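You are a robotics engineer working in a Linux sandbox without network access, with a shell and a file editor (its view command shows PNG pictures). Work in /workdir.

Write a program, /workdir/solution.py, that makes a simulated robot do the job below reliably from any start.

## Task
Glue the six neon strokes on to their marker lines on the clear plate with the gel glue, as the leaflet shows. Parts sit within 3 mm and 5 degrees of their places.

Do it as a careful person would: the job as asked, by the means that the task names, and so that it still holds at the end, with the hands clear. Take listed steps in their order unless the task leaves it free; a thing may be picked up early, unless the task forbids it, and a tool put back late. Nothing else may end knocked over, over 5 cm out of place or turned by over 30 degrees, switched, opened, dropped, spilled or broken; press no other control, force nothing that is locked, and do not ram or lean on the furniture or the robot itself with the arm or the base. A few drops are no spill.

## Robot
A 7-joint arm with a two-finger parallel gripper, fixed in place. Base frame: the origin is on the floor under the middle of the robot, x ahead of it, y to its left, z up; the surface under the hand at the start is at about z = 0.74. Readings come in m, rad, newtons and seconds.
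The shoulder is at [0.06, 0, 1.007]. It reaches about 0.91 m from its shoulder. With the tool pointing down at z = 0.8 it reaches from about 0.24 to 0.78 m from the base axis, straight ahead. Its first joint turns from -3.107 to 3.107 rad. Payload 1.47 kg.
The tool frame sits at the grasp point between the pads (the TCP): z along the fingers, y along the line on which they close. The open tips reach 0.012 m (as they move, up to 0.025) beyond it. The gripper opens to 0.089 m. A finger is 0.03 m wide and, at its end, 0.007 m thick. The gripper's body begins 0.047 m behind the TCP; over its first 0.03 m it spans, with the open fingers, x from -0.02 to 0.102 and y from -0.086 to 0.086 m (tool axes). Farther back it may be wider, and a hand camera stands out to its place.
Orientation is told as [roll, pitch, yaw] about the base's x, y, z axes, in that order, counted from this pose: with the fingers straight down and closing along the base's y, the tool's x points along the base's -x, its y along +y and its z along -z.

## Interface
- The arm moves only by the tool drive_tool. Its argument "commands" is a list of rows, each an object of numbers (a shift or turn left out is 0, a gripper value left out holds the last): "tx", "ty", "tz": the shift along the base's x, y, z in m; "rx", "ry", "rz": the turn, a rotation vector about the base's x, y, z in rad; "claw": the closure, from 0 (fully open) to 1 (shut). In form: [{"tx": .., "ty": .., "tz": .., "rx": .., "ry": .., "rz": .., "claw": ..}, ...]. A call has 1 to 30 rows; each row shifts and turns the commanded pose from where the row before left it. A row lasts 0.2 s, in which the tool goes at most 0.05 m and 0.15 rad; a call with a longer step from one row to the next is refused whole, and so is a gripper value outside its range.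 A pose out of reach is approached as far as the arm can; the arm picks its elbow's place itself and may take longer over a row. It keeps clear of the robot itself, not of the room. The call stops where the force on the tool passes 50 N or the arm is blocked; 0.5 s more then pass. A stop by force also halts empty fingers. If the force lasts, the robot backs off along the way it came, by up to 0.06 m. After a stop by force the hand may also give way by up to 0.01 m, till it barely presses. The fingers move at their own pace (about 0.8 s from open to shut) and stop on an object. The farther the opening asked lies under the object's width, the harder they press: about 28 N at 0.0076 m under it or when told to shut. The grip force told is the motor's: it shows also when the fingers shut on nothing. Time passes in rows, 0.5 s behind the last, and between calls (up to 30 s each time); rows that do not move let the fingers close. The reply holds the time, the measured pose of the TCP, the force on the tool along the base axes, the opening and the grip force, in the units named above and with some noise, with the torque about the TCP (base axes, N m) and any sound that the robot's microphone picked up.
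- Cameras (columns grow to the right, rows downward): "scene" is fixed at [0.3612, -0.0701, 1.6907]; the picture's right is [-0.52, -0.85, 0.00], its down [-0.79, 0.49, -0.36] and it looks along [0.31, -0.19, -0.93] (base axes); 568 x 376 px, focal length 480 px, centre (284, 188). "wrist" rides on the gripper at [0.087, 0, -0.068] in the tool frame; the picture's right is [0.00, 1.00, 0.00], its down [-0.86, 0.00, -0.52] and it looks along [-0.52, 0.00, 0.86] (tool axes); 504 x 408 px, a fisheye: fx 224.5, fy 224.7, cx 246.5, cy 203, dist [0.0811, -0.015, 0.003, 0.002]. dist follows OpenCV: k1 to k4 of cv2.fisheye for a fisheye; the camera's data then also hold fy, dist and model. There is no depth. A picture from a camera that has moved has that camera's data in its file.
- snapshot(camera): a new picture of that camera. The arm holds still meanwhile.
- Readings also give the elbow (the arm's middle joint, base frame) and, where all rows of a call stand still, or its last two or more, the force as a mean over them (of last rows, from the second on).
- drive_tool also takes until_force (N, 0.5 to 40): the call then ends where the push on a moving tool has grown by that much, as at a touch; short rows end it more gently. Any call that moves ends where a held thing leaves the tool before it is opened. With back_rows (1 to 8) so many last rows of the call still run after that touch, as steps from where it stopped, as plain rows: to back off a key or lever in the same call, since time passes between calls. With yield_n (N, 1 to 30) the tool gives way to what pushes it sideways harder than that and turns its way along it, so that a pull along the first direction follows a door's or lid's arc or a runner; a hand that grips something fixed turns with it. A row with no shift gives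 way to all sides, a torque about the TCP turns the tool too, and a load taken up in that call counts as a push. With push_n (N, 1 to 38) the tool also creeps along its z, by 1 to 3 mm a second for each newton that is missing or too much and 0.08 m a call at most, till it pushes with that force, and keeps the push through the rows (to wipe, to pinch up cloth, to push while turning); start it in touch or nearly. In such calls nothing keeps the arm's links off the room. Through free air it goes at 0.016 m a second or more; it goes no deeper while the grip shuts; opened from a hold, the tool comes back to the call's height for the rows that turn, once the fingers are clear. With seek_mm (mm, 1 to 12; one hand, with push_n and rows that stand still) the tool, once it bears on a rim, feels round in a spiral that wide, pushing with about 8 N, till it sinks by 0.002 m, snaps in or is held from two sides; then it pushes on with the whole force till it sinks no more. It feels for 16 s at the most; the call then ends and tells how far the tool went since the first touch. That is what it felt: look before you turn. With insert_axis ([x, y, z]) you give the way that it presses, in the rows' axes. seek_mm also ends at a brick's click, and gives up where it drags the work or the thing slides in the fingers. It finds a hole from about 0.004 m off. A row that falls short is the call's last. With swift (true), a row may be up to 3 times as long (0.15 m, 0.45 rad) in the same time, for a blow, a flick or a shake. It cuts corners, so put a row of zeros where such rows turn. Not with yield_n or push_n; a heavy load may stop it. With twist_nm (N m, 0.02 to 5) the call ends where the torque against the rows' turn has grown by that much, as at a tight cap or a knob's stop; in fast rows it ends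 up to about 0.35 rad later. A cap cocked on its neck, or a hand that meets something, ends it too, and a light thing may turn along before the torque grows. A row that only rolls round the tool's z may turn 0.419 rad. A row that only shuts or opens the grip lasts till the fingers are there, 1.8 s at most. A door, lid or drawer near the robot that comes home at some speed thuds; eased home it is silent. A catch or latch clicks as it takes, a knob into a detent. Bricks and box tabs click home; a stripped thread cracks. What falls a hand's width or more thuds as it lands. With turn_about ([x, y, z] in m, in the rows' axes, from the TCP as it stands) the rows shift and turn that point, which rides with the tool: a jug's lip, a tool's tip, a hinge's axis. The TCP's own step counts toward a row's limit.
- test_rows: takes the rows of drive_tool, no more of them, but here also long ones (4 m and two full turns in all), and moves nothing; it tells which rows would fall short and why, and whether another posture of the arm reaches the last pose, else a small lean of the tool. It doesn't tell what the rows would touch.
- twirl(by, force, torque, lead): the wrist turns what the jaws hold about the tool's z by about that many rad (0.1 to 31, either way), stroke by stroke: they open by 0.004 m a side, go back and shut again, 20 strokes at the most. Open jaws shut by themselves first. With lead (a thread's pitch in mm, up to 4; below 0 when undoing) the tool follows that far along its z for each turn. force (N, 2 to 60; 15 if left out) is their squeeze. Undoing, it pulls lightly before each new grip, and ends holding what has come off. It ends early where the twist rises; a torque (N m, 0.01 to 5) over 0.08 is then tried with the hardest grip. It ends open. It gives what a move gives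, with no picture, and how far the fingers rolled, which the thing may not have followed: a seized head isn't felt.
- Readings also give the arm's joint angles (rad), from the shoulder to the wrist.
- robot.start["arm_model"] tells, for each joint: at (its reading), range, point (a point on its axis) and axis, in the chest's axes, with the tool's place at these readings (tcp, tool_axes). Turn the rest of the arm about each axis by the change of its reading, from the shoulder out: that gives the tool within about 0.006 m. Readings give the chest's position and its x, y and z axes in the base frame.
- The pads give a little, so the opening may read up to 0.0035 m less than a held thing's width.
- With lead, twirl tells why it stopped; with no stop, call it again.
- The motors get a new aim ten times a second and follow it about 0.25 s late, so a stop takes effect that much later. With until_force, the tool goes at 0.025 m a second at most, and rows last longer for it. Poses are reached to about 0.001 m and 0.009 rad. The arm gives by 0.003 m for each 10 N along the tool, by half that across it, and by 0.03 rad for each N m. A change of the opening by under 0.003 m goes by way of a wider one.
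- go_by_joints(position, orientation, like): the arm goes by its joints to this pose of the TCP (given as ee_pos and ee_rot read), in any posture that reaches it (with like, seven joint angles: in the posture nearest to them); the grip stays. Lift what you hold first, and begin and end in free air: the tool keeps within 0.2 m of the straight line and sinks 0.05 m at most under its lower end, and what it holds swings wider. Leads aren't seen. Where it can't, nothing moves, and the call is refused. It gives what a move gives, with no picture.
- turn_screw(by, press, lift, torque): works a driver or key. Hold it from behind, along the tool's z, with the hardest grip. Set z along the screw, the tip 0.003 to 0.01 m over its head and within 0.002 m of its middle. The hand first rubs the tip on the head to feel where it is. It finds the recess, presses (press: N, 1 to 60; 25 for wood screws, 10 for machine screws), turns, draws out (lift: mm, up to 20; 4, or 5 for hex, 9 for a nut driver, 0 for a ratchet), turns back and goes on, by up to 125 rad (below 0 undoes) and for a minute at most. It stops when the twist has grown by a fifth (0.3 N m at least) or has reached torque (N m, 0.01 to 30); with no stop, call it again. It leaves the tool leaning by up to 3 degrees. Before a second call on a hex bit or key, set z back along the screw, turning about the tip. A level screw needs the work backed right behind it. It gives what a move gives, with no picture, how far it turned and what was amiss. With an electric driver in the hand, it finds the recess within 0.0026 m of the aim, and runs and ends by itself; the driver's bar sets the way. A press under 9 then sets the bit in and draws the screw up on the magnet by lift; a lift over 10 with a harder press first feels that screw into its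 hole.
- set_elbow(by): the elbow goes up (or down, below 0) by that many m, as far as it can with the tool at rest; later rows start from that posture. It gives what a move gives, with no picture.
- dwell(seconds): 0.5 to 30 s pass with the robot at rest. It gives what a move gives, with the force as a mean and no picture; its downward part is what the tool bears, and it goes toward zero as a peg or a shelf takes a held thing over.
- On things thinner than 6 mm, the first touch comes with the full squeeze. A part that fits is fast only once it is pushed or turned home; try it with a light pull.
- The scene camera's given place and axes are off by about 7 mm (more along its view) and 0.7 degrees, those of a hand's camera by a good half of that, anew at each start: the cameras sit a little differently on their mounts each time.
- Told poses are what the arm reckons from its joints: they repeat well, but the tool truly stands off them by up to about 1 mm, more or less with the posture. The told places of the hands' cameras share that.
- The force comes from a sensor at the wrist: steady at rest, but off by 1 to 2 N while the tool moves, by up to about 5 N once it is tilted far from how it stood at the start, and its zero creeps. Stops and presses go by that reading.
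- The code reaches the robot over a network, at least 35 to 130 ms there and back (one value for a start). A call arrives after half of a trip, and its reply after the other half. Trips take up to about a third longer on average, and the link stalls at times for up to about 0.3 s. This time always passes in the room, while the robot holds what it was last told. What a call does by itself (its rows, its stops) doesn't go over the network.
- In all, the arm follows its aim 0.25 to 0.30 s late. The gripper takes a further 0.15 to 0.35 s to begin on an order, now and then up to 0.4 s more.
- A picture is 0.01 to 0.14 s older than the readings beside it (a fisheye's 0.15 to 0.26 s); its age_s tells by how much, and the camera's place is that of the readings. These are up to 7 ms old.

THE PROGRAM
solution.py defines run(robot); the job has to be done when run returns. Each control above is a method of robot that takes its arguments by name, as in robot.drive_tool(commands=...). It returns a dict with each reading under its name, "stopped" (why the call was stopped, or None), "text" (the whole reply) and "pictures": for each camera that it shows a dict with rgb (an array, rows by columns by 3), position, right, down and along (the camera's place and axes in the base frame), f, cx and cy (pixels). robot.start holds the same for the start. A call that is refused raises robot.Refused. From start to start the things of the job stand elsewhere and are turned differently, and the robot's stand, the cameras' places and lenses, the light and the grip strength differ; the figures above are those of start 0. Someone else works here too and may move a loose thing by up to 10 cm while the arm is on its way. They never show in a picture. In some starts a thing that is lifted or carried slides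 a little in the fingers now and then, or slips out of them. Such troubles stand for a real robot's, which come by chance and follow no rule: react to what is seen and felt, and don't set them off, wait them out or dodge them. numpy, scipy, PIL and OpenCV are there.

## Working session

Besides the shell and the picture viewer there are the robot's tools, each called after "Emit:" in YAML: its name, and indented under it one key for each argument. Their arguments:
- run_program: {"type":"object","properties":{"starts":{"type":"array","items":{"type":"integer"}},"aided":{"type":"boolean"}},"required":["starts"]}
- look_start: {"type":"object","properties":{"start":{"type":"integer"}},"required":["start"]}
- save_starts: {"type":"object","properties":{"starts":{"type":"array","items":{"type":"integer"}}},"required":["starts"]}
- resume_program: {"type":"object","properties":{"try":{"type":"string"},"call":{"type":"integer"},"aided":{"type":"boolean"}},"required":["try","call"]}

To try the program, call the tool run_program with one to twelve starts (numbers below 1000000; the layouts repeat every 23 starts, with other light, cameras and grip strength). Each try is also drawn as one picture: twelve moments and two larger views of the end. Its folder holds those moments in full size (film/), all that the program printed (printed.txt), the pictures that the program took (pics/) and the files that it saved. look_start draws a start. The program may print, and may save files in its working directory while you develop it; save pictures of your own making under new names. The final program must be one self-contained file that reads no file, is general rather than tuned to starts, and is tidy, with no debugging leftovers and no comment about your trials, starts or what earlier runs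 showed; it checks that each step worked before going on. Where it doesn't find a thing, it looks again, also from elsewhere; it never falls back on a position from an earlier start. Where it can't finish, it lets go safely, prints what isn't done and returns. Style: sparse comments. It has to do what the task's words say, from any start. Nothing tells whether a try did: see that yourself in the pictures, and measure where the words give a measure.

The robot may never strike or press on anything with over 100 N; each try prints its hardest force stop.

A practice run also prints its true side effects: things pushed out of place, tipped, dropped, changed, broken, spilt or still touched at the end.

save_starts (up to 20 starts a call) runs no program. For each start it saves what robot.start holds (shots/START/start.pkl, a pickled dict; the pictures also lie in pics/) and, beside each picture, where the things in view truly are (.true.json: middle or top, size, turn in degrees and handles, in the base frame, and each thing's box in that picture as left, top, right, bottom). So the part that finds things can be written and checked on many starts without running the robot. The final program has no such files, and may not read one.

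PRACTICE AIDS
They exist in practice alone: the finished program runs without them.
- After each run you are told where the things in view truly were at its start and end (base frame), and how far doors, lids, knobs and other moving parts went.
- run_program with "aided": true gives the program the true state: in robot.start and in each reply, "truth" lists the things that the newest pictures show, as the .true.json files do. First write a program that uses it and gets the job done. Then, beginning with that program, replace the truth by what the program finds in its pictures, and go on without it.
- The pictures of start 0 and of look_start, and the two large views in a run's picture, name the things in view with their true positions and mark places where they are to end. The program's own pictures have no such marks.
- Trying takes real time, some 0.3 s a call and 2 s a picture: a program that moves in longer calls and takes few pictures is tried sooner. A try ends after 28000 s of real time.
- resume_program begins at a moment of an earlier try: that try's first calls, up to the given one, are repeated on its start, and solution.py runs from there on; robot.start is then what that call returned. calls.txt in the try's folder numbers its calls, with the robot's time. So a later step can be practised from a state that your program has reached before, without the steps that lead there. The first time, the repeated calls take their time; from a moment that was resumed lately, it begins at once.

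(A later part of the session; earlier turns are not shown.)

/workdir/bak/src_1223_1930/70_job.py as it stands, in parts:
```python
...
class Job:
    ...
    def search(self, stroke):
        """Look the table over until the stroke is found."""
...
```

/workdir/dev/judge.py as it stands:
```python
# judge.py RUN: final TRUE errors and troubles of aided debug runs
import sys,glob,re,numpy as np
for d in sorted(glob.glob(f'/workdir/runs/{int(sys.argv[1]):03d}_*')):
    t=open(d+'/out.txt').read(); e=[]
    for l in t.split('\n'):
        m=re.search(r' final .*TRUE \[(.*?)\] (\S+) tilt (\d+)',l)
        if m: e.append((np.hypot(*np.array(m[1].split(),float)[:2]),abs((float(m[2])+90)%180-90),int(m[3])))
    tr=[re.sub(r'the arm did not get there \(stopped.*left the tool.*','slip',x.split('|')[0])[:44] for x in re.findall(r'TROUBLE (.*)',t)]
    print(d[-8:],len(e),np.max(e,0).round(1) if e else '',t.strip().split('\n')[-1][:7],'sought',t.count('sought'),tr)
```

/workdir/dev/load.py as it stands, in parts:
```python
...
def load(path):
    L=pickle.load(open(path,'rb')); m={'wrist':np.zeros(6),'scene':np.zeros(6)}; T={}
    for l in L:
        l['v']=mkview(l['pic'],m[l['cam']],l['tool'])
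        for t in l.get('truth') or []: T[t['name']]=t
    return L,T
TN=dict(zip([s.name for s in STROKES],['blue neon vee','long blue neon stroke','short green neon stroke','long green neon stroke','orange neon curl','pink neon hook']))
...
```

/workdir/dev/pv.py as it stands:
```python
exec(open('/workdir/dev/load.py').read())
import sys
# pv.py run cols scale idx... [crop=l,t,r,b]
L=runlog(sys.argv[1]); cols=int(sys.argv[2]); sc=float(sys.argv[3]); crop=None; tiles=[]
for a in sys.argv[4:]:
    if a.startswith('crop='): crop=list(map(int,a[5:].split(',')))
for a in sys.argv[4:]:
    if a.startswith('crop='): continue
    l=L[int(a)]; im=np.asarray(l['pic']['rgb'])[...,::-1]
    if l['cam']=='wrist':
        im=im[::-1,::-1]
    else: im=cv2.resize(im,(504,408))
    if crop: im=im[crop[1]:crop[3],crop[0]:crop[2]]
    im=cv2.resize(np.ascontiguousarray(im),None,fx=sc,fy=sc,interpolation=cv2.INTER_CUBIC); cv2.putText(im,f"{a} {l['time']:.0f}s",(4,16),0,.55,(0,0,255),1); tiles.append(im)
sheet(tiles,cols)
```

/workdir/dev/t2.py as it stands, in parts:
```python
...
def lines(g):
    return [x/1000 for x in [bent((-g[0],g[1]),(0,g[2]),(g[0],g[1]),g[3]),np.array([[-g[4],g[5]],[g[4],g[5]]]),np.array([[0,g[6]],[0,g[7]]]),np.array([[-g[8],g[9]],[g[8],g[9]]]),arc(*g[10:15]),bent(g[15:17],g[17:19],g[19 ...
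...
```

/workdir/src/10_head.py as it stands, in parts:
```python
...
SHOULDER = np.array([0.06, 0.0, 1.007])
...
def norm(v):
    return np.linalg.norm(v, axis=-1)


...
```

Emit:
run_program:
  starts: [136,156,162,163,164,165,166,167,168,169,170,171]
  aided: true

```text
start 136: the program ran to its end; ended at 1262 s after 856 calls; force stops 0; side effects: none; picture: runs/054_start136/film.png
truly, at the start (base frame, m): blue neon vee middle [0.579, 0.237, 0.748], turned -96.0 degrees; long blue neon stroke middle [0.45, 0.166, 0.748], turned 26.0 degrees; short green neon stroke middle [0.432, 0.041, 0.748], turned 39.0 degrees; long green neon stroke middle [0.569, -0.314, 0.748], turned -55.0 degrees; orange neon curl middle [0.782, 0.261, 0.748], turned 119.0 degrees; pink neon hook middle [0.476, -0.317, 0.748], turned 6.0 degrees; new module middle [0.52, 0.425, 0.749], turned -84.0 degrees
truly, at the end (base frame, m): blue neon vee middle [0.569, -0.031, 0.755], turned -90.0 degrees; long blue neon stroke middle [0.61, -0.031, 0.755], turned -90.0 degrees; short green neon stroke middle [0.515, -0.031, 0.756], turned 90.0 degrees; long green neon stroke middle [0.487, -0.031, 0.755], turned -90.0 degrees; orange neon curl middle [0.629, 0.028, 0.755], turned -90.0 degrees; pink neon hook middle [0.638, -0.067, 0.755], turned -90.0 degrees; marked clear plate middle [0.57, -0.03, 0.745], turned -90.0 degrees; gel glue bottle middle [0.685, -0.225, 0.8], turned -28.0 degrees; cocktail sign leaflet middle [0.841, -0.087, 0.873], turned -90.0 degrees
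the arm did not get there (stopped in row 7: the held thing left the tool; the commanded pose is now the measured one); trying again
the arm did not get there (stopped in row 13: the held thing left the tool; the commanded pose is now the measured one); trying again
the arm did not get there (stopped in row 18: the held thing left the tool; the commanded pose is now the measured one); trying again

start 156: the program ran to its end; ended at 1302 s after 849 calls; force stops 0; side effects: none; picture: runs/054_start156/film.png
truly, at the start (base frame, m): blue neon vee middle [0.65, 0.049, 0.748], turned -108.0 degrees; long blue neon stroke middle [0.469, 0.044, 0.748], turned -118.0 degrees; short green neon stroke middle [0.589, -0.379, 0.748], turned 125.0 degrees; long green neon stroke middle [0.474, -0.384, 0.748], turned -85.0 degrees; orange neon curl middle [0.755, -0.014, 0.748], turned 118.0 degrees; pink neon hook middle [0.666, -0.448, 0.748], turned 122.0 degrees; new module middle [0.57, 0.275, 0.749], turned -84.0 degrees
truly, at the end (base frame, m): blue neon vee middle [0.619, -0.18, 0.755], turned -90.0 degrees; long blue neon stroke middle [0.661, -0.179, 0.755], turned -90.0 degrees; short green neon stroke middle [0.567, -0.178, 0.755], turned 90.0 degrees; long green neon stroke middle [0.537, -0.181, 0.755], turned -90.0 degrees; orange neon curl middle [0.68, -0.122, 0.755], turned -90.0 degrees; pink neon hook middle [0.689, -0.217, 0.755], turned -89.0 degrees; marked clear plate middle [0.62, -0.18, 0.745], turned -90.0 degrees; gel glue bottle middle [0.736, -0.375, 0.8], turned -74.0 degrees
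the arm did not get there (stopped in row 13: the held thing left the tool; the commanded pose is now the measured one); trying again
the arm did not get there (stopped in row 10: the held thing left the tool; the commanded pose is now the measured one); trying again
the arm did not get there (stopped in row 11: the held thing left the tool; the commanded pose is now the measured one); trying again
the arm did not get there (stopped in row 2: the held thing left the tool; the commanded pose is now the measured one); trying again
the arm did not get there (stopped in row 10: the held thing left the tool; the commanded pose is now the measured one); trying again

start 162: the program ran to its end; ended at 1299 s after 925 calls; force stops 0; side effects: none; picture: runs/054_start162/film.png
truly, at the start (base frame, m): blue neon vee middle [0.734, 0.098, 0.748], turned 23.0 degrees; long blue neon stroke middle [0.884, -0.039, 0.748], turned -104.0 degrees; short green neon stroke middle [0.557, -0.001, 0.748], turned 132.0 degrees; long green neon stroke middle [0.54, -0.266, 0.748], turned 64.0 degrees; orange neon curl middle [0.706, 0.216, 0.748], turned -75.0 degrees; pink neon hook middle [0.707, -0.295, 0.748], turned -122.0 degrees; new module middle [0.67, 0.325, 0.749], turned -84.0 degrees; scrap tray middle [0.795, 0.285, 0.752], turned -90.0 degrees
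truly, at the end (base frame, m): blue neon vee middle [0.718, -0.131, 0.755], turned -90.0 degrees; long blue neon stroke middle [0.761, -0.131, 0.755], turned -90.0 degrees; short green neon stroke middle [0.666, -0.131, 0.755], turned 90.0 degrees; long green neon stroke middle [0.638, -0.13, 0.755], turned 90.0 degrees; orange neon curl middle [0.78, -0.072, 0.755], turned -89.0 degrees; pink neon hook middle [0.789, -0.168, 0.755], turned -90.0 degrees; marked clear plate middle [0.721, -0.13, 0.745], turned -90.0 degrees; gel glue bottle middle [0.835, -0.324, 0.8], turned 60.0 degrees
the arm did not get there (stopped in row 17: the held thing left the tool; the commanded pose is now the measured one); trying again
the arm did not get there (stopped in row 9: the held thing left the tool; the commanded pose is now the measured one); trying again
the arm did not get there (stopped in row 2: the held thing left the tool; the commanded pose is now the measured one); trying again
the arm did not get there (stopped in row 7: the held thing left the tool; the commanded pose is now the measured one); trying again
the glue is too old; trying again
the arm did not get there (stopped in row 9: the held thing left the tool; the commanded pose is now the measured one); trying again

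start 163: the program ran to its end; ended at 775 s after 532 calls; force stops 0; side effects: none; picture: runs/054_start163/film.png
truly, at the start (base frame, m): blue neon vee middle [0.683, 0.091, 0.748], turned 148.0 degrees; long blue neon stroke middle [0.464, 0.025, 0.748], turned -80.0 degrees; short green neon stroke middle [0.465, -0.401, 0.748], turned -41.0 degrees; long green neon stroke middle [0.713, -0.223, 0.748], turned 76.0 degrees; orange neon curl middle [0.705, -0.02, 0.748], turned 92.0 degrees; pink neon hook middle [0.608, -0.427, 0.748], turned 27.0 degrees; marked clear plate middle [0.57, -0.18, 0.745], turned -90.0 degrees; gel glue bottle middle [0.685, -0.375, 0.8], turned -90.0 degrees
truly, at the end (base frame, m): blue neon vee middle [0.569, -0.18, 0.755], turned -90.0 degrees; long blue neon stroke middle [0.611, -0.18, 0.755], turned -90.0 degrees; short green neon stroke middle [0.515, -0.181, 0.755], turned 90.0 degrees; long green neon stroke middle [0.488, -0.18, 0.755], turned 90.0 degrees; orange neon curl middle [0.63, -0.123, 0.755], turned -90.0 degrees; pink neon hook middle [0.638, -0.218, 0.755], turned -90.0 degrees; marked clear plate middle [0.571, -0.18, 0.745], turned -90.0 degrees; gel glue bottle middle [0.686, -0.375, 0.8], turned -91.0 degrees; cocktail sign leaflet middle [0.86, -0.204, 0.873], turned -88.0 degrees
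the fingers did not close on the short green stroke; trying again

start 164: the program ran to its end; ended at 1185 s after 804 calls; force stops 0; side effects: none; picture: runs/054_start164/film.png
truly, at the start (base frame, m): blue neon vee middle [0.534, 0.034, 0.748], turned -55.0 degrees; long blue neon stroke middle [0.374, -0.029, 0.748], turned 79.0 degrees; short green neon stroke middle [0.544, -0.068, 0.748], turned -152.0 degrees; long green neon stroke middle [0.633, -0.464, 0.748], turned -75.0 degrees; orange neon curl middle [0.684, 0.012, 0.748], turned -63.0 degrees; pink neon hook middle [0.553, -0.497, 0.748], turned -34.0 degrees
truly, at the end (base frame, m): blue neon vee middle [0.567, -0.23, 0.755], turned -90.0 degrees; long blue neon stroke middle [0.61, -0.229, 0.756], turned 90.0 degrees; short green neon stroke middle [0.515, -0.229, 0.755], turned -90.0 degrees; long green neon stroke middle [0.487, -0.23, 0.755], turned 90.0 degrees; orange neon curl middle [0.629, -0.172, 0.756], turned -89.0 degrees; pink neon hook middle [0.637, -0.267, 0.755], turned -90.0 degrees; marked clear plate middle [0.57, -0.23, 0.745], turned -90.0 degrees; gel glue bottle middle [0.686, -0.425, 0.8], turned 12.0 degrees; cocktail sign leaflet middle [0.839, -0.259, 0.873], turned -88.0 degrees
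the arm did not get there (stopped in row 2: the held thing left the tool; the commanded pose is now the measured one); trying again
the glue bottle slipped out of the fingers; trying again
the arm did not get there (stopped in row 9: the held thing left the tool; the commanded pose is now the measured one); trying again
the arm did not get there (stopped in row 28: the held thing left the tool; the commanded pose is now the measured one); trying again
the glue bottle slipped out of the fingers; trying again

start 165: the program ran to its end; ended at 607 s after 406 calls; force stops 0; side effects: none; picture: runs/054_start165/film.png
truly, at the start (base frame, m): blue neon vee middle [0.64, 0.157, 0.748], turned -96.0 degrees; long blue neon stroke middle [0.408, 0.112, 0.748], turned -98.0 degrees; short green neon stroke middle [0.431, -0.224, 0.748], turned 68.0 degrees; long green neon stroke middle [0.405, -0.057, 0.748], turned 64.0 degrees; orange neon curl middle [0.723, 0.171, 0.748], turned -25.0 degrees; pink neon hook middle [0.736, -0.055, 0.748], turned 91.0 degrees; new module middle [0.52, 0.375, 0.749], turned -84.0 degrees; scrap tray middle [0.645, 0.335, 0.752], turned -90.0 degrees; marked clear plate middle [0.57, -0.08, 0.745], turned -90.0 degrees
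truly, at the end (base frame, m): blue neon vee middle [0.568, -0.08, 0.755], turned -91.0 degrees; long blue neon stroke middle [0.611, -0.08, 0.755], turned -91.0 degrees; short green neon stroke middle [0.515, -0.079, 0.755], turned 90.0 degrees; long green neon stroke middle [0.488, -0.079, 0.755], turned 90.0 degrees; orange neon curl middle [0.63, -0.022, 0.755], turned -90.0 degrees; pink neon hook middle [0.637, -0.116, 0.755], turned -90.0 degrees; marked clear plate middle [0.57, -0.08, 0.745], turned -90.0 degrees; gel glue bottle middle [0.686, -0.275, 0.8], turned -88.0 degrees; cocktail sign leaflet middle [0.869, -0.08, 0.873], turned -90.0 degrees

start 166: the program ran to its end; ended at 972 s after 638 calls; force stops 0; side effects: none; picture: runs/054_start166/film.png
truly, at the start (base frame, m): blue neon vee middle [0.626, 0.016, 0.748], turned 84.0 degrees; long blue neon stroke middle [0.37, -0.082, 0.748], turned -3.0 degrees; short green neon stroke middle [0.425, -0.178, 0.748], turned -116.0 degrees; long green neon stroke middle [0.707, -0.503, 0.748], turned -8.0 degrees; orange neon curl middle [0.702, 0.046, 0.748], turned -99.0 degrees; pink neon hook middle [0.416, -0.393, 0.748], turned 85.0 degrees; new module middle [0.57, 0.275, 0.749], turned -84.0 degrees; scrap tray middle [0.695, 0.235, 0.752], turned -90.0 degrees; arrow sign board middle [0.62, 0.465, 0.763], turned -90.0 degrees
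truly, at the end (base frame, m): blue neon vee middle [0.618, -0.18, 0.755], turned -90.0 degrees; long blue neon stroke middle [0.661, -0.18, 0.755], turned -90.0 degrees; short green neon stroke middle [0.565, -0.18, 0.755], turned -90.0 degrees; long green neon stroke middle [0.537, -0.178, 0.755], turned 90.0 degrees; orange neon curl middle [0.679, -0.123, 0.755], turned -90.0 degrees; pink neon hook middle [0.688, -0.218, 0.755], turned -90.0 degrees; marked clear plate middle [0.62, -0.18, 0.745], turned -90.0 degrees; gel glue bottle middle [0.735, -0.376, 0.8], turned -92.0 degrees
the arm did not get there (stopped in row 9: the held thing left the tool; the commanded pose is now the measured one); trying again
the arm did not get there (stopped in row 12: the held thing left the tool; the commanded pose is now the measured one); trying again

start 167: the program ran to its end; ended at 1250 s after 877 calls; force stops 0; side effects: none; picture: runs/054_start167/film.png
truly, at the start (base frame, m): blue neon vee middle [0.601, 0.115, 0.748], turned 159.0 degrees; long blue neon stroke middle [0.341, 0.055, 0.748], turned 152.0 degrees; short green neon stroke middle [0.405, -0.174, 0.748], turned 122.0 degrees; long green neon stroke middle [0.69, -0.403, 0.748], turned -24.0 degrees; orange neon curl middle [0.404, 0.194, 0.748], turned -62.0 degrees; pink neon hook middle [0.421, -0.258, 0.748], turned -96.0 degrees; marked clear plate middle [0.57, -0.08, 0.745], turned -90.0 degrees; gel glue bottle middle [0.685, -0.275, 0.8], turned -90.0 degrees
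truly, at the end (base frame, m): blue neon vee middle [0.569, -0.08, 0.756], turned -90.0 degrees; long blue neon stroke middle [0.611, -0.079, 0.755], turned 90.0 degrees; short green neon stroke middle [0.515, -0.08, 0.755], turned 90.0 degrees; long green neon stroke middle [0.488, -0.079, 0.755], turned -91.0 degrees; orange neon curl middle [0.629, -0.022, 0.755], turned -91.0 degrees; pink neon hook middle [0.639, -0.118, 0.755], turned -90.0 degrees; marked clear plate middle [0.571, -0.08, 0.745], turned -90.0 degrees; gel glue bottle middle [0.686, -0.275, 0.8], turned 165.0 degrees; cocktail sign leaflet middle [0.843, -0.07, 0.873], turned -96.0 degrees
the glue bottle slipped out of the fingers; trying again
the arm did not get there (stopped in row 9: the held thing left the tool; the commanded pose is now the measured one); trying again
the arm did not get there (stopped in row 7: the held thing left the tool; the commanded pose is now the measured one); trying again
the arm did not get there (stopped in row 1: the held thing left the tool; the commanded pose is now the measured one); trying again
the glue bottle slipped out of the fingers; trying again
the arm did not get there (stopped in row 8: the held thing left the tool; the commanded pose is now the measured one); trying again
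the glue bottle slipped out of the fingers; trying again

start 168: the program ran to its end; ended at 1603 s after 1249 calls; force stops 0; side effects: none; picture: runs/054_start168/film.png
truly, at the start (base frame, m): blue neon vee middle [0.645, 0.041, 0.748], turned 128.0 degrees; long blue neon stroke middle [0.46, -0.025, 0.748], turned 33.0 degrees; short green neon stroke middle [0.576, -0.073, 0.748], turned -49.0 degrees; long green neon stroke middle [0.512, -0.513, 0.748], turned -102.0 degrees; orange neon curl middle [0.416, 0.061, 0.748], turned -95.0 degrees; pink neon hook middle [0.387, -0.198, 0.748], turned 9.0 degrees; marked clear plate middle [0.57, -0.23, 0.745], turned -90.0 degrees; gel glue bottle middle [0.685, -0.425, 0.8], turned -90.0 degrees
truly, at the end (base frame, m): blue neon vee middle [0.568, -0.228, 0.755], turned -90.0 degrees; long blue neon stroke middle [0.609, -0.229, 0.755], turned 90.0 degrees; short green neon stroke middle [0.515, -0.229, 0.755], turned -90.0 degrees; long green neon stroke middle [0.487, -0.231, 0.755], turned 90.0 degrees; orange neon curl middle [0.416, 0.061, 0.748], turned -95.0 degrees; gel glue bottle middle [0.718, -0.602, 0.753], turned -31.0 degrees; marked clear plate middle [0.57, -0.229, 0.745], turned -90.0 degrees; green neon reel middle [0.845, -0.675, 0.758], turned -84.0 degrees; cocktail sign leaflet middle [0.844, -0.164, 0.873], turned -88.0 degrees
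the fingers did not close on the short green stroke; trying again
the arm did not get there (stopped in row 17: the held thing left the tool; the commanded pose is now the measured one); trying again
the arm did not get there (stopped in row 2: the held thing left the tool; the commanded pose is now the measured one); trying again
the arm did not get there (stopped in row 10: the held thing left the tool; the commanded pose is now the measured one); trying again
the arm did not get there (stopped in row 14: the held thing left the tool; the commanded pose is now the measured one); trying again
the glue bottle is not to be seen; trying again
the glue bottle is not to be seen; trying again
the glue bottle is not to be seen; trying again
the glue bottle is not to be seen; trying again
the glue bottle is not to be seen; trying again
stopped: the glue bottle is not to be seen
not done: the orange curl is not glued on its line
not done: the pink hook is not glued on its line
not done: the glue bottle is not back in its holder

start 169: the program ran to its end; ended at 1175 s after 763 calls; force stops 0; side effects: none; picture: runs/054_start169/film.png
truly, at the start (base frame, m): blue neon vee middle [0.623, 0.117, 0.748], turned 107.0 degrees; long blue neon stroke middle [0.507, 0.149, 0.748], turned 120.0 degrees; short green neon stroke middle [0.696, 0.02, 0.748], turned 118.0 degrees; long green neon stroke middle [0.61, -0.318, 0.748], turned 130.0 degrees; orange neon curl middle [0.775, 0.124, 0.748], turned 85.0 degrees; pink neon hook middle [0.526, -0.319, 0.748], turned -35.0 degrees; new module middle [0.57, 0.325, 0.749], turned -84.0 degrees; scrap tray middle [0.695, 0.285, 0.752], turned -90.0 degrees; marked clear plate middle [0.62,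 -0.13, 0.745], turned -90.0 degrees
truly, at the end (base frame, m): blue neon vee middle [0.618, -0.131, 0.755], turned -90.0 degrees; long blue neon stroke middle [0.659, -0.13, 0.755], turned 90.0 degrees; short green neon stroke middle [0.565, -0.13, 0.756], turned 90.0 degrees; long green neon stroke middle [0.537, -0.13, 0.755], turned 90.0 degrees; orange neon curl middle [0.679, -0.073, 0.755], turned -90.0 degrees; pink neon hook middle [0.688, -0.166, 0.755], turned -90.0 degrees; marked clear plate middle [0.62, -0.13, 0.745], turned -90.0 degrees; gel glue bottle middle [0.735, -0.325, 0.8], turned 55.0 degrees
the arm did not get there (stopped in row 13: the held thing left the tool; the commanded pose is now the measured one); trying again
the arm did not get there (stopped in row 14: the held thing left the tool; the commanded pose is now the measured one); trying again
the arm did not get there (stopped in row 12: the held thing left the tool; the commanded pose is now the measured one); trying again

start 170: the program ran to its end; ended at 1403 s after 976 calls; force stops 0; side effects: none; picture: runs/054_start170/film.png
truly, at the start (base frame, m): blue neon vee middle [0.563, 0.334, 0.748], turned 89.0 degrees; long blue neon stroke middle [0.399, 0.377, 0.748], turned 7.0 degrees; short green neon stroke middle [0.724, -0.066, 0.748], turned 67.0 degrees; long green neon stroke middle [0.599, -0.184, 0.748], turned 43.0 degrees; orange neon curl middle [0.38, 0.223, 0.748], turned 33.0 degrees; pink neon hook middle [0.428, -0.171, 0.748], turned -81.0 degrees; marked clear plate middle [0.57, 0.07, 0.745], turned -90.0 degrees; gel glue bottle middle [0.685, -0.125, 0.8], turned -90.0 degrees; cocktail sign leaflet middle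 [0.869, 0.07, 0.873], turned -90.0 degrees
truly, at the end (base frame, m): blue neon vee middle [0.569, 0.069, 0.755], turned -90.0 degrees; long blue neon stroke middle [0.611, 0.07, 0.755], turned -90.0 degrees; short green neon stroke middle [0.515, 0.07, 0.755], turned -90.0 degrees; long green neon stroke middle [0.487, 0.07, 0.755], turned 90.0 degrees; orange neon curl middle [0.63, 0.128, 0.755], turned -90.0 degrees; pink neon hook middle [0.639, 0.033, 0.755], turned -90.0 degrees; marked clear plate middle [0.57, 0.07, 0.745], turned -90.0 degrees; gel glue bottle middle [0.686, -0.125, 0.8], turned 141.0 degrees; cocktail sign leaflet middle [0.869, 0.07, 0.873], turned -90.0 degrees
the arm did not get there (stopped in row 10: the held thing left the tool; the commanded pose is now the measured one); trying again
the arm did not get there (stopped in row 2: the held thing left the tool; the commanded pose is now the measured one); trying again
the arm did not get there (stopped in row 3: the held thing left the tool; the commanded pose is now the measured one); trying again
the arm did not get there (stopped in row 10: the held thing left the tool; the commanded pose is now the measured one); trying again
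the arm did not get there (stopped in row 13: the held thing left the tool; the commanded pose is now the measured one); trying again

start 171: the program ran to its end; ended at 1321 s after 913 calls; force stops 0; side effects: none; picture: runs/054_start171/film.png
truly, at the start (base frame, m): blue neon vee middle [0.494, 0.079, 0.748], turned 55.0 degrees; long blue neon stroke middle [0.392, -0.088, 0.748], turned -56.0 degrees; short green neon stroke middle [0.391, -0.333, 0.748], turned -38.0 degrees; long green neon stroke middle [0.533, -0.513, 0.748], turned -11.0 degrees; orange neon curl middle [0.64, 0.051, 0.748], turned -131.0 degrees; pink neon hook middle [0.581, -0.388, 0.748], turned 47.0 degrees; marked clear plate middle [0.57, -0.18, 0.745], turned -90.0 degrees; new module middle [0.52, 0.275, 0.749], turned -84.0 degrees
truly, at the end (base frame, m): blue neon vee middle [0.568, -0.18, 0.755], turned -90.0 degrees; long blue neon stroke middle [0.61, -0.18, 0.755], turned -90.0 degrees; short green neon stroke middle [0.516, -0.18, 0.755], turned -90.0 degrees; long green neon stroke middle [0.487, -0.181, 0.755], turned 90.0 degrees; orange neon curl middle [0.63, -0.122, 0.755], turned -90.0 degrees; pink neon hook middle [0.639, -0.217, 0.755], turned -90.0 degrees; marked clear plate middle [0.571, -0.18, 0.745], turned -90.0 degrees; gel glue bottle middle [0.684, -0.374, 0.8], turned -180.0 degrees; cocktail sign leaflet middle [0.825, -0.191, 0.873], turned -87.0 degrees
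the arm did not get there (stopped in row 5: the held thing left the tool; the commanded pose is now the measured one); trying again
the glue bottle slipped out of the fingers; trying again
the arm did not get there (stopped in row 3: the held thing left the tool; the commanded pose is now the measured one); trying again
the orange curl has slid in the fingers; trying again
the arm did not get there (stopped in row 9: the held thing left the tool; the commanded pose is now the measured one); trying again
```

```bash
cd /workdir; python3 dev/judge.py 54 | cut -c1-200; cat dev/t48.py; grep -n "TROUBLE" runs/054_start168/out.txt | cut -c1-100 | head -7; awk '/==== orange/{f=1} f' runs/054_start168/out.txt | cut -c1-150 | head -30
```

```text
start136 6 [1.4 0.  0. ] 1259.3  sought 1 ['slip', 'slip', 'slip']
start156 6 [2.8 1.  1. ] 1297.2  sought 2 ['slip', 'slip', 'slip', 'slip', 'slip']
start162 6 [1.4 1.  1. ] 1294.2  sought 3 ['slip', 'slip', 'slip', 'slip', 'the glue is too old ', 'slip']
start163 6 [1.4 0.  1. ]  772.2  sought 0 ['the fingers did not close on the short green']
start164 6 [1.2 1.  1. ] 1180.3  sought 0 ['slip', 'the glue bottle slipped out of the fingers ', 'slip', 'slip', 'the glue bottle slipped out of the fingers ']
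start165 6 [1.9 1.  0. ]  604.3  sought 0 []
start166 6 [2. 0. 0.]  968.0  sought 0 ['slip', 'slip']
start167 6 [1.4 1.  1. ] 1246.7  sought 1 ['the glue bottle slipped out of the fingers ', 'slip', 'slip', 'slip', 'the glue bottle slipped out of the fingers ', 'slip', 'the glue bottle slipped out of
start168 0  1601.0  sought 0 ['the fingers did not close on the short green', 'slip', 'slip', 'slip', 'slip', 'the glue bottle is not to be seen ', 'the glue bottle is not to be seen ', 'the glue bott
start169 6 [1.6 0.  1. ] 1171.2  sought 2 ['slip', 'slip', 'slip']
start170 6 [1.4 0.  1. ] 1400.6  sought 1 ['slip', 'slip', 'slip', 'slip', 'slip']
start171 6 [1.4 0.  1. ] 1317.7  sought 1 ['slip', 'the glue bottle slipped out of the fingers ', 'slip', 'the orange curl has slid in the fingers ', 'slip']
exec(open('/workdir/dev/load.py').read())
import sys,re,os
TN['glue bottle']='gel glue bottle'
for d in sorted(sum([glob.glob(f'/workdir/runs/{int(a):03d}_*') for a in sys.argv[1:]],[])):
    if not os.path.exists(d+'/log.pkl'): continue
    L=pickle.load(open(d+'/log.pkl','rb'))
    for line in open(d+'/out.txt'):
        if 'TROUBLE' in line and ('left the tool' in line or 'slipped out' in line):
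            i=int(re.search(r' p(\d+) ',line)[1])+1; l=L[i]
            name=l['held'] or next((n for n in TN if n in line.split('|')[0]),None)
            t=None
            for m in L[i:i+8]:
                t=t or next((x for x in m['truth'] or [] if x['name']==TN.get(name)),None)
            hp=l['tool'][:3,3]; P=l['plate']
            row=re.search(r'row (\d+)',line.split('|')[0])
            print(d[14:],i,name,'row',row and row[1],'hand h',round((hp[2]-.74)*1000),'lean',round(np.degrees(np.arccos(-l['tool'][2,2]))),'|',t and ('tilt',t['tilt'],'dist',round(norm((np.array(t['centre'])-hp)[:2])*1000),'z',round(t['centre'][2]*1000-740),'on plate',(apply(inverse(P),t['centre'])[:2]*1000).round()))
79: 302.4 p40 TROUBLE the fingers did not close on the short green stroke | .665] elbow: [0.2319, -0
147: 593.2 p82 TROUBLE the arm did not get there (stopped in row 17: the held thing left the tool; t
162: 678.3 p98 TROUBLE the arm did not get there (stopped in row 2: the held thing left the tool; th
221: 931.4 p135 TROUBLE the arm did not get there (stopped in row 10: the held thing left the tool; 
236:1030.4 p153 TROUBLE the arm did not get there (stopped in row 14: the held thing left the tool; 
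244:1131.0 p182 TROUBLE the glue bottle is not to be seen |  2.433] elbow: [0.304, -0.153, 1.0831] j
251:1224.9 p211 TROUBLE the glue bottle is not to be seen |  2.365] elbow: [0.312, -0.144, 1.072] jo
 889.9 p130 ==== orange curl
 897.6 p131 over orange curl 0.99 [ 0.5 -0.5 -1. ] err [-1.   0.3 -0.1] 0 tilt 0 cost 0.25
 905.5 p132 holder 0.91 [-0.3 -0.4] err [-0.8  0.3  0.4] tilt 0
 910.5 p132 gripped [ 0.1  0.7 -0.5 -0.  -0.  -0.1] [-0.4, -0.8, 0.3]
 912.0 p133 hold glue bottle 0.95 [ 0.   0.   0.5 -0.  -0.   0. ] 0.0256 old err [-1.   0.6  0.5] tilt 0 new err [-1.   0.7  1. ] tilt 0
 913.9 p133 route 0 0 13
 917.2 p134 hold glue bottle 0.95 [ 0.  -0.   0.5 -0.3 -0.   0. ] 0.0256 old err [-1.1  0.7 -0.1] tilt 0 new err [-1.1  0.9  0.4] tilt 0
 917.2 p134 plate 30 [-1.8 -0.8  0. ]
 922.6 p134 dot [0.  0.8 0. ] [-0.4, -0.9, 0.0]
 927.1 p134 dot [ 0.  -0.1  0. ] [-0.1, -0.6, -0.1]
 928.5 p135 hold glue bottle 0.93 [ 0.   0.2  0.6  0.1 -0.  -0. ] 0.0256 old err [-1.1  0.2  0.3] tilt 0 new err [-1.1  0.4  0.9] tilt 0
 928.5 p135 dots seen 2 of 2
 928.5 p135 route 0 0 13
 931.4 p135 TROUBLE the arm did not get there (stopped in row 10: the held thing left the tool; the commanded pose is now the measured one) | st posit
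 946.6 p142 made out glue bottle 0.83 Fallen [ 658.2 -287.2  749.5    3.8   -8.   105.6] 8
 962.0 p146 made out glue bottle 0.81 Fallen [ 660.  -289.6  747.8   -0.1    0.1   99.9] 0
 962.0 p146 facing [array([0.57, 0.5 , 0.65, 0.74]), array([0.14, 0.29, 0.05, 0.04])]
 962.0 p146 seen Fallen err [0.2 0.1 0.5] tilt 90
 974.4 p147 over glue bottle 0.98 [-0.5  0.7  0.4] err [-0.5 -0.6  0.5] tilt 90 cost 0.0
 979.7 p147 took [-0.3  0.5 -0.1 -0.1 -0.  -0. ] [-0.8, -0.5, -0.2]
 980.7 p147 route 0 0 27
 994.1 p148 down [-0.1  0.6  0.7  0.3  0.1 -0.1] [-0.8, -0.5, 1.8] 4.2
1009.3 p152 made out glue bottle 0.92 Fallen [ 522.2 -419.4  740.3    0.7   -0.7   90. ] 1
1009.3 p152 facing [array([0.06, 0.05, 0.06, 0.05]), array([0.32, 0.37, 0.83, 0.45])]
1009.3 p152 seen Fallen err [ 0.2  0.5 -0.2] tilt 90
1019.9 p153 over glue bottle 1.0 [-0.8 -0.1 -0.1] err [ 0.1  1.4 -0.2] tilt 90 cost 2.62
1026.0 p153 took [ 0.8  0.  -0.  -0.1  0.2  0.1] [0.9, -0.2, 0.4]
1027.0 p153 route 0 0 26
1030.4 p153 TROUBLE the arm did not get there (stopped in row 14: the held thing left the tool; the commanded pose is now the measured one) | osition:
1047.5 p160 made out glue bottle 0.73 Fallen [ 722.2 -584.3  740.1    2.6   -5.    64.2] 5
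```

View /workdir/runs/054_start168/film.png

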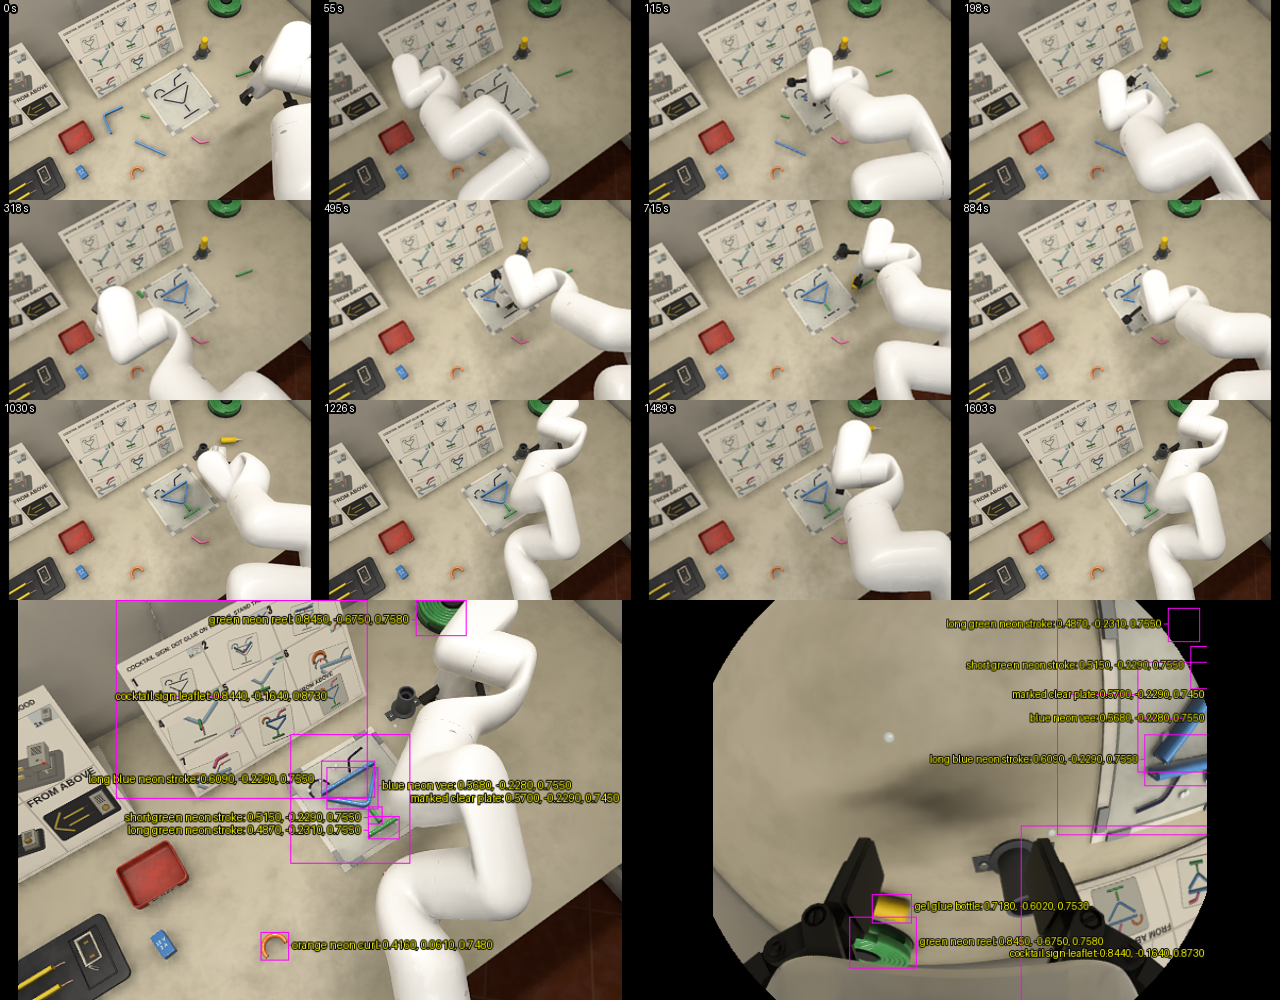

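```bash
cd /workdir; cat > dev/t80.py <<'P'
exec(open('/workdir/dev/load.py').read())
import sys,re,os
TN['glue bottle']='gel glue bottle'; rows=[]
for d in sorted(sum([glob.glob(f'/workdir/runs/{int(a):03d}_*') for a in sys.argv[1:]],[])):
    if not os.path.exists(d+'/log.pkl'): continue
    L=pickle.load(open(d+'/log.pkl','rb')); lines=open(d+'/out.txt').read().split('\n')
    for k,line in enumerate(lines):
        if 'TROUBLE' in line and ('left the tool' in line or 'slipped out' in line):
            i=int(re.search(r' p(\d+) ',line)[1])+1; l=L[i]
            name=l['held'] or next((n for n in TN if n in line.split('|')[0]),None)
            if name!='glue bottle': continue
            t=None
            for m in L[i+2:i+9]:
                t=next((x for x in m['truth'] or [] if x['name']==TN.get(name)),None) or t
            hp=l['tool'][:3,3]
            prev=[x.split()[2] for x in lines[max(k-4,0):k]]
            ph='upright/stage' if 'took' in prev[-2:] else 'return' if 'dots' in prev[-2:] else 'out' if 'gripped' in prev else 'other'
            if t: rows.append((ph,norm((np.array(t['centre'])-hp)[:2])*1000,norm(np.array(t['centre'][:2])-SHOULDER[:2])*1000,d[14:],norm(hp[:2]-SHOULDER[:2])*1000))
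            else: print('lost',d[14:],ph)
for ph in sorted({r[0] for r in rows}):
    a=np.array([r[1] for r in rows if r[0]==ph]); print(ph,len(a),np.sort(a).round().astype(int))
print([(r[3],r[0],round(r[4]),round(r[2])) for r in sorted(rows,key=lambda r:-r[2])[:16]])
P
python3 dev/t80.py 41 42 45 49 53 54; awk '/==== orange/{f=1} f' runs/054_start168/out.txt | cut -c1-150 | sed -n '30,42p'; python3 dev/pv.py 054_start168 4 0.7 160 161 162 163 164 165 166 167
```

```text
lost 053_start136 other
other 13 [  2  11  32  37  39  41  41  55  64  80 100 233 313]
out 29 [  0   1   1   1   1   2   5  13  14  22  26  29  31  40  42  50  51  59  61  65  66  86  88  97 102 106 118 135 305]
return 24 [  6  10  20  24  28  28  32  33  37  38  38  44  53  57  73  73  89  97 107 120 122 125 159 333]
upright/stage 20 [ 29  37  38  43  44  44  45  45  46  48  60  66  73  74  94 113 147 226 258 344]
[('054_start168', 'upright/stage', 642, 892), ('053_start136', 'upright/stage', 608, 827), ('049_start138', 'return', 772, 789), ('053_start156', 'return', 729, 782), ('053_start156', 'upright/stage', 671, 778), ('054_start162', 'out', 753, 759), ('054_start162', 'return', 770, 759), ('053_start156', 'upright/stage', 720, 758), ('042_start128', 'return', 666, 755), ('054_start164', 'return', 711, 755), ('042_start131', 'out', 644, 750), ('049_start138', 'other', 807, 745), ('053_start156', 'return', 728, 741), ('053_start131', 'return', 690, 727), ('049_start145', 'out', 632, 718), ('053_start136', 'other', 664, 714)]
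1047.5 p160 made out glue bottle 0.73 Fallen [ 722.2 -584.3  740.1    2.6   -5.    64.2] 5
1062.3 p164 made out glue bottle 0.42 Fallen [ 707.8 -580.2  751.8   -2.8    9.1   30. ] 9
1083.3 p169 made out glue bottle 0.67 Fallen [ 715.3 -577.5  748.2   10.9  -21.5   87.4] 22
1098.1 p173 made out glue bottle 0.41 Fallen [ 706.  -579.   752.1   -3.7   11.6   24.8] 12
1109.5 p177 cannot follow [-2.564, -0.311, 1.948, 1.977, 0.291, 0.775, -3.028]
1116.4 p178 made out glue bottle 0.81 Fallen [ 725.7 -589.   739.5   -1.     1.9   57.3] 2
1131.0 p182 made out glue bottle 0.39 Fallen [ 725.9 -589.5  738.2   -1.7    7.4   46.5] 7
1131.0 p182 TROUBLE the glue bottle is not to be seen |  2.433] elbow: [0.304, -0.153, 1.0831] joints allow a turn about the tool's z of: [0.698, -5.7
1144.8 p189 made out glue bottle 0.85 Fallen [ 722.5 -584.9  743.1    1.6   -3.7   67. ] 4
1160.0 p193 made out glue bottle 0.4 Fallen [ 707.6 -580.8  750.9   -4.    12.4   26.1] 13
1181.0 p198 made out glue bottle 0.85 Fallen [ 727.5 -587.6  735.5    0.7   -1.5   60.5] 2
1195.8 p202 made out glue bottle 0.36 Fallen [ 707.5 -580.3  750.9   -4.    12.6   26.6] 13
1209.9 p207 made out glue bottle 0.89 Fallen [ 722.1 -586.5  741.8   -1.     1.7   58.5] 2
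```

View /tmp/a.png

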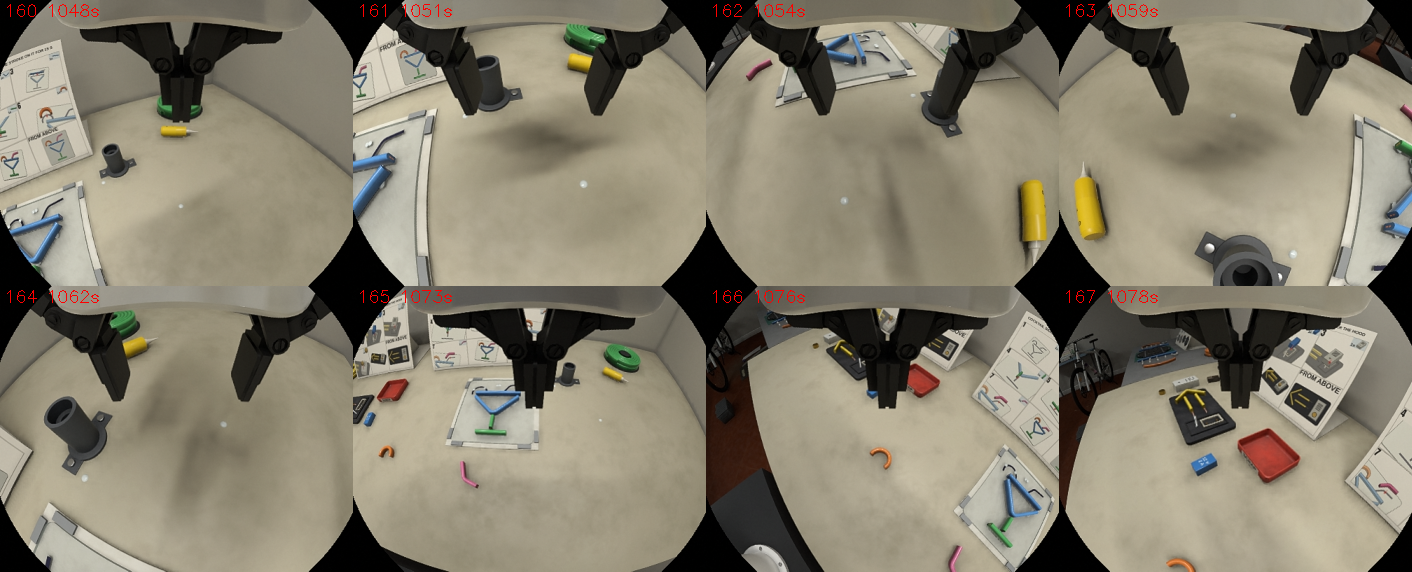

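```bash
cd /workdir; grep -B2 "sought" runs/054_*/out.txt | grep -v "^--" | sed 's/runs.054_start//; s/.out.txt//; s/hold glue bottle//; s/stopped in row 3: //' | cut -c1-135; awk '/==== short/{f=1} /==== long green/{f=0} f' runs/054_start156/out.txt | tail -18 | cut -c1-130; grep final runs/054_start156/out.txt
```

```text
136- 651.2 p94  0.96 [ 0.  -0.5  3.1 -0.2 -0.   0. ] 0.0256 old err [-4.8  0.  -0.7] tilt 0 new err [-4.9 -0.3  2.4] tilt 0
136- 656.1 p94 returned [ 0.2  0.  14. ] [0.0, 0.3, 0.9]
136: 664.6 p94 sought [-2.5  0.8  0.1] it sank and bears again, or is held from two sides; the commanded pose is now the measured one
156- 297.9 p43  0.94 [-0.1  0.2  0.5 -0.1  0.   0. ] 0.0255 old err [-3.1  0.6  1. ] tilt 3 new err [-3.1  0.9  1.5] tilt 3
156- 302.1 p43 returned [ 0.2 -0.4 14.5] [0.3, -0.1, 1.3]
156: 308.1 p43 sought [-2.  -1.   0.9] it sank and bears again, or is held from two sides; the commanded pose is now the measured one
156- 506.8 p72  0.83 [-0.1  0.1 -1.4 -0.2  0.   0. ] 0.0255 old err [-0.9  0.3  1.8] tilt 2 new err [-0.9  0.6  0.4] tilt 2
156- 512.8 p72 returned [ 0.5 -0.9 15.5] [0.4, -0.3, 1.2]
156: 521.5 p72 sought [ 1.  -1.   1.9] it sank and bears again, or is held from two sides; the commanded pose is now the measured one
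162- 444.6 p62  0.86 [-0.1 -0.5  2.1 -0.1  0.   0. ] 0.0256 old err [-0.1  1.1  0.5] tilt 0 new err [-0.3  0.9  2.6] tilt 0
162- 449.3 p62 returned [ 0.5  0.1 12.5] [-0.9, 0.4, -0.6]
162: 459.9 p62 sought [0.  1.1 0.6] it sank and bears again, or is held from two sides; the commanded pose is now the measured one
162- 838.8 p126  0.97 [-0.1  0.2  0.9  0.2  0.  -0. ] 0.0256 old err [-1.1  0.7 -0.1] tilt 0 new err [-1.2  0.8  0.8] tilt 0
162- 842.7 p126 returned [-0.6  0.7 13.2] [-1.2, 0.6, -1.1]
162: 860.6 p126 sought [-2.   1.2  1. ] None
162-1174.0 p182  0.91 [-0.1 -1.1  0.8 -0.6  0.   0. ] 0.026 old err [-0.4  1.4  0.5] tilt 1 new err [-0.6  0.7  1.3] tilt 1
162-1179.4 p182 returned [-0.3 -0.6 15.3] [-1.7, 0.5, -0.9]
162:1186.5 p182 sought [1.9 1.3 1.5] it sank and bears again, or is held from two sides; the commanded pose is now the measured one
167-1121.0 p177  0.9 [-0.1 -0.5  1.  -0.4  0.   0. ] 0.0257 old err [-1.3  0.1  0.5] tilt 2 new err [-1.4 -0.1  1.4] tilt 2
167-1126.6 p177 returned [-0.3 -0.5 14.6] [-2.3, -0.8, 1.1]
167:1131.8 p177 sought [-2.8  0.   0.9] it sank and bears again, or is held from two sides; the commanded pose is now the measured one
169- 449.6 p62  0.95 [-0.  -0.4  0.  -0.5 -0.   0. ] 0.0256 old err [-1.5  0.8  0.2] tilt 0 new err [-1.5  0.7  0.2] tilt 0
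169- 454.7 p62 returned [ 0.4 -0.2 14.2] [-0.2, -0.5, 1.1]
169: 458.7 p62 sought [-0.6  0.3  0.1] it sank and bears again, or is held from two sides; the commanded pose is now the measured one
169- 649.2 p84  0.97 [-0.  -0.3  0.3 -0.3 -0.   0. ] 0.0256 old err [-1.2  0.7 -0.4] tilt 0 new err [-1.3  0.7 -0.1] tilt 0
169- 655.1 p84 returned [ 0.4  0.3 13.6] [-0.2, 0.0, 0.0]
169: 661.1 p84 sought [-1.4 -0.1  0.1] it sank and bears again, or is held from two sides; the commanded pose is now the measured one
170- 225.4 p40 ROLLED [-3.05  0.16  1.42] err [-3.   2.2  1. ] tilt 0
170- 229.2 p40 returned [ 0.2  0.3 14.3] [-0.1, -0.6, 0.8]
170: 240.1 p40 sought [-2.8  2.6  0.3] it sank and bears again, or is held from two sides; the commanded pose is now the measured one
171- 550.0 p81  0.96 [-0.1  0.1  0.4 -0.1  0.   0. ] 0.0256 old err [-1.5  0.1  1.2] tilt 2 new err [-1.6  0.3  1.6] tilt 2
171- 555.5 p81 returned [ 0.9  0.4 15.1] [0.0, -0.2, 0.3]
171: 561.1 p81 sought [-1.9  0.4  2. ] it sank and bears again, or is held from two sides; the commanded pose is now the measured one
 663.9 p98 hold glue bottle 0.93 [ 0.   0.1 -1.4 -0.2  0.   0. ] 0.0255 old err [-0.5  0.9  1. ] tilt 0 new err [-0.5  1.1 -0.4] t
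 663.9 p98 dots seen 2 of 2
 663.9 p98 route 0 0 13
 667.8 p99 hold glue bottle 0.92 [ 0.   0.  -1.6 -0.1  0.   0. ] 0.0255 old err [-0.6  0.8 -0.3] tilt 0 new err [-0.6  0.9 -1.9] t
 670.0 p100 hold glue bottle 0.93 [ 0.   0.4 -1.6  0.2  0.  -0. ] 0.0255 old err [-0.5  0.3  0.2] tilt 0 new err [-0.4  0.5 -1.4] 
 675.7 p100 returned [ 0.1 -0.2  0.1] [0.2, -0.7, 0.8]
 678.2 p101 holder 0.94 [-1.4  0.2] err [-0.5  0.9  0.6] tilt 0
 681.4 p102 over short green stroke 0.91 [-0.  -0.5 -0.2] err [-1.4  0.3  1.4] 0 tilt 0 cost 0.0
 686.0 p102 took [-0.3  0.5  0.3 -0.2  0.2  0.2] [0.2, -0.6, 0.6]
 687.1 p102 route 0 0 10
 691.0 p103 plate 23 [-0.6  0.5  0. ]
 691.0 p103 glue age 32.5
 691.0 p103 carry short green stroke 0 0.0081 err [-2.1  0.9  1.5] 0 tilt 2
 696.6 p103 down [0.6 0.1 1.6 0.3 0.  0.2] [-0.7, 0.2, 4.9] 6.6
 698.3 p104 plate 14 [ 0.1 -0.1  0.1]
 698.3 p104 off TRUE [1. 1. 0.] 180.0 tilt 0
 717.9 p104 pull 0.6 [-0.2, 0.1, 3.4] 0.0081
 718.9 p104 pull 0.5 [-0.2, -0.1, 3.7] 0.0081
1297.2 p186 final blue vee 0.85 [1.03 0.29] TRUE [1. 0. 0.] 0.0 tilt 0
1297.2 p186 final long blue stroke 0.96 [0.73 0.48] TRUE [1. 1. 0.] 0.0 tilt 0
1297.2 p186 final short green stroke 0.87 [2.41 0.28] TRUE [2. 2. 0.] 180.0 tilt 0
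1297.2 p186 final long green stroke 0.85 [2.45 0.13] TRUE [ 0. -1.  0.] 0.0 tilt 0
1297.2 p186 final orange curl 0.76 [0.31 0.37] TRUE [0.6 0.  0. ] 0.0 tilt 1
1297.2 p186 final pink hook 0.9 [0.12 0.03] TRUE [1.  0.6 0. ] 1.0 tilt 1
```

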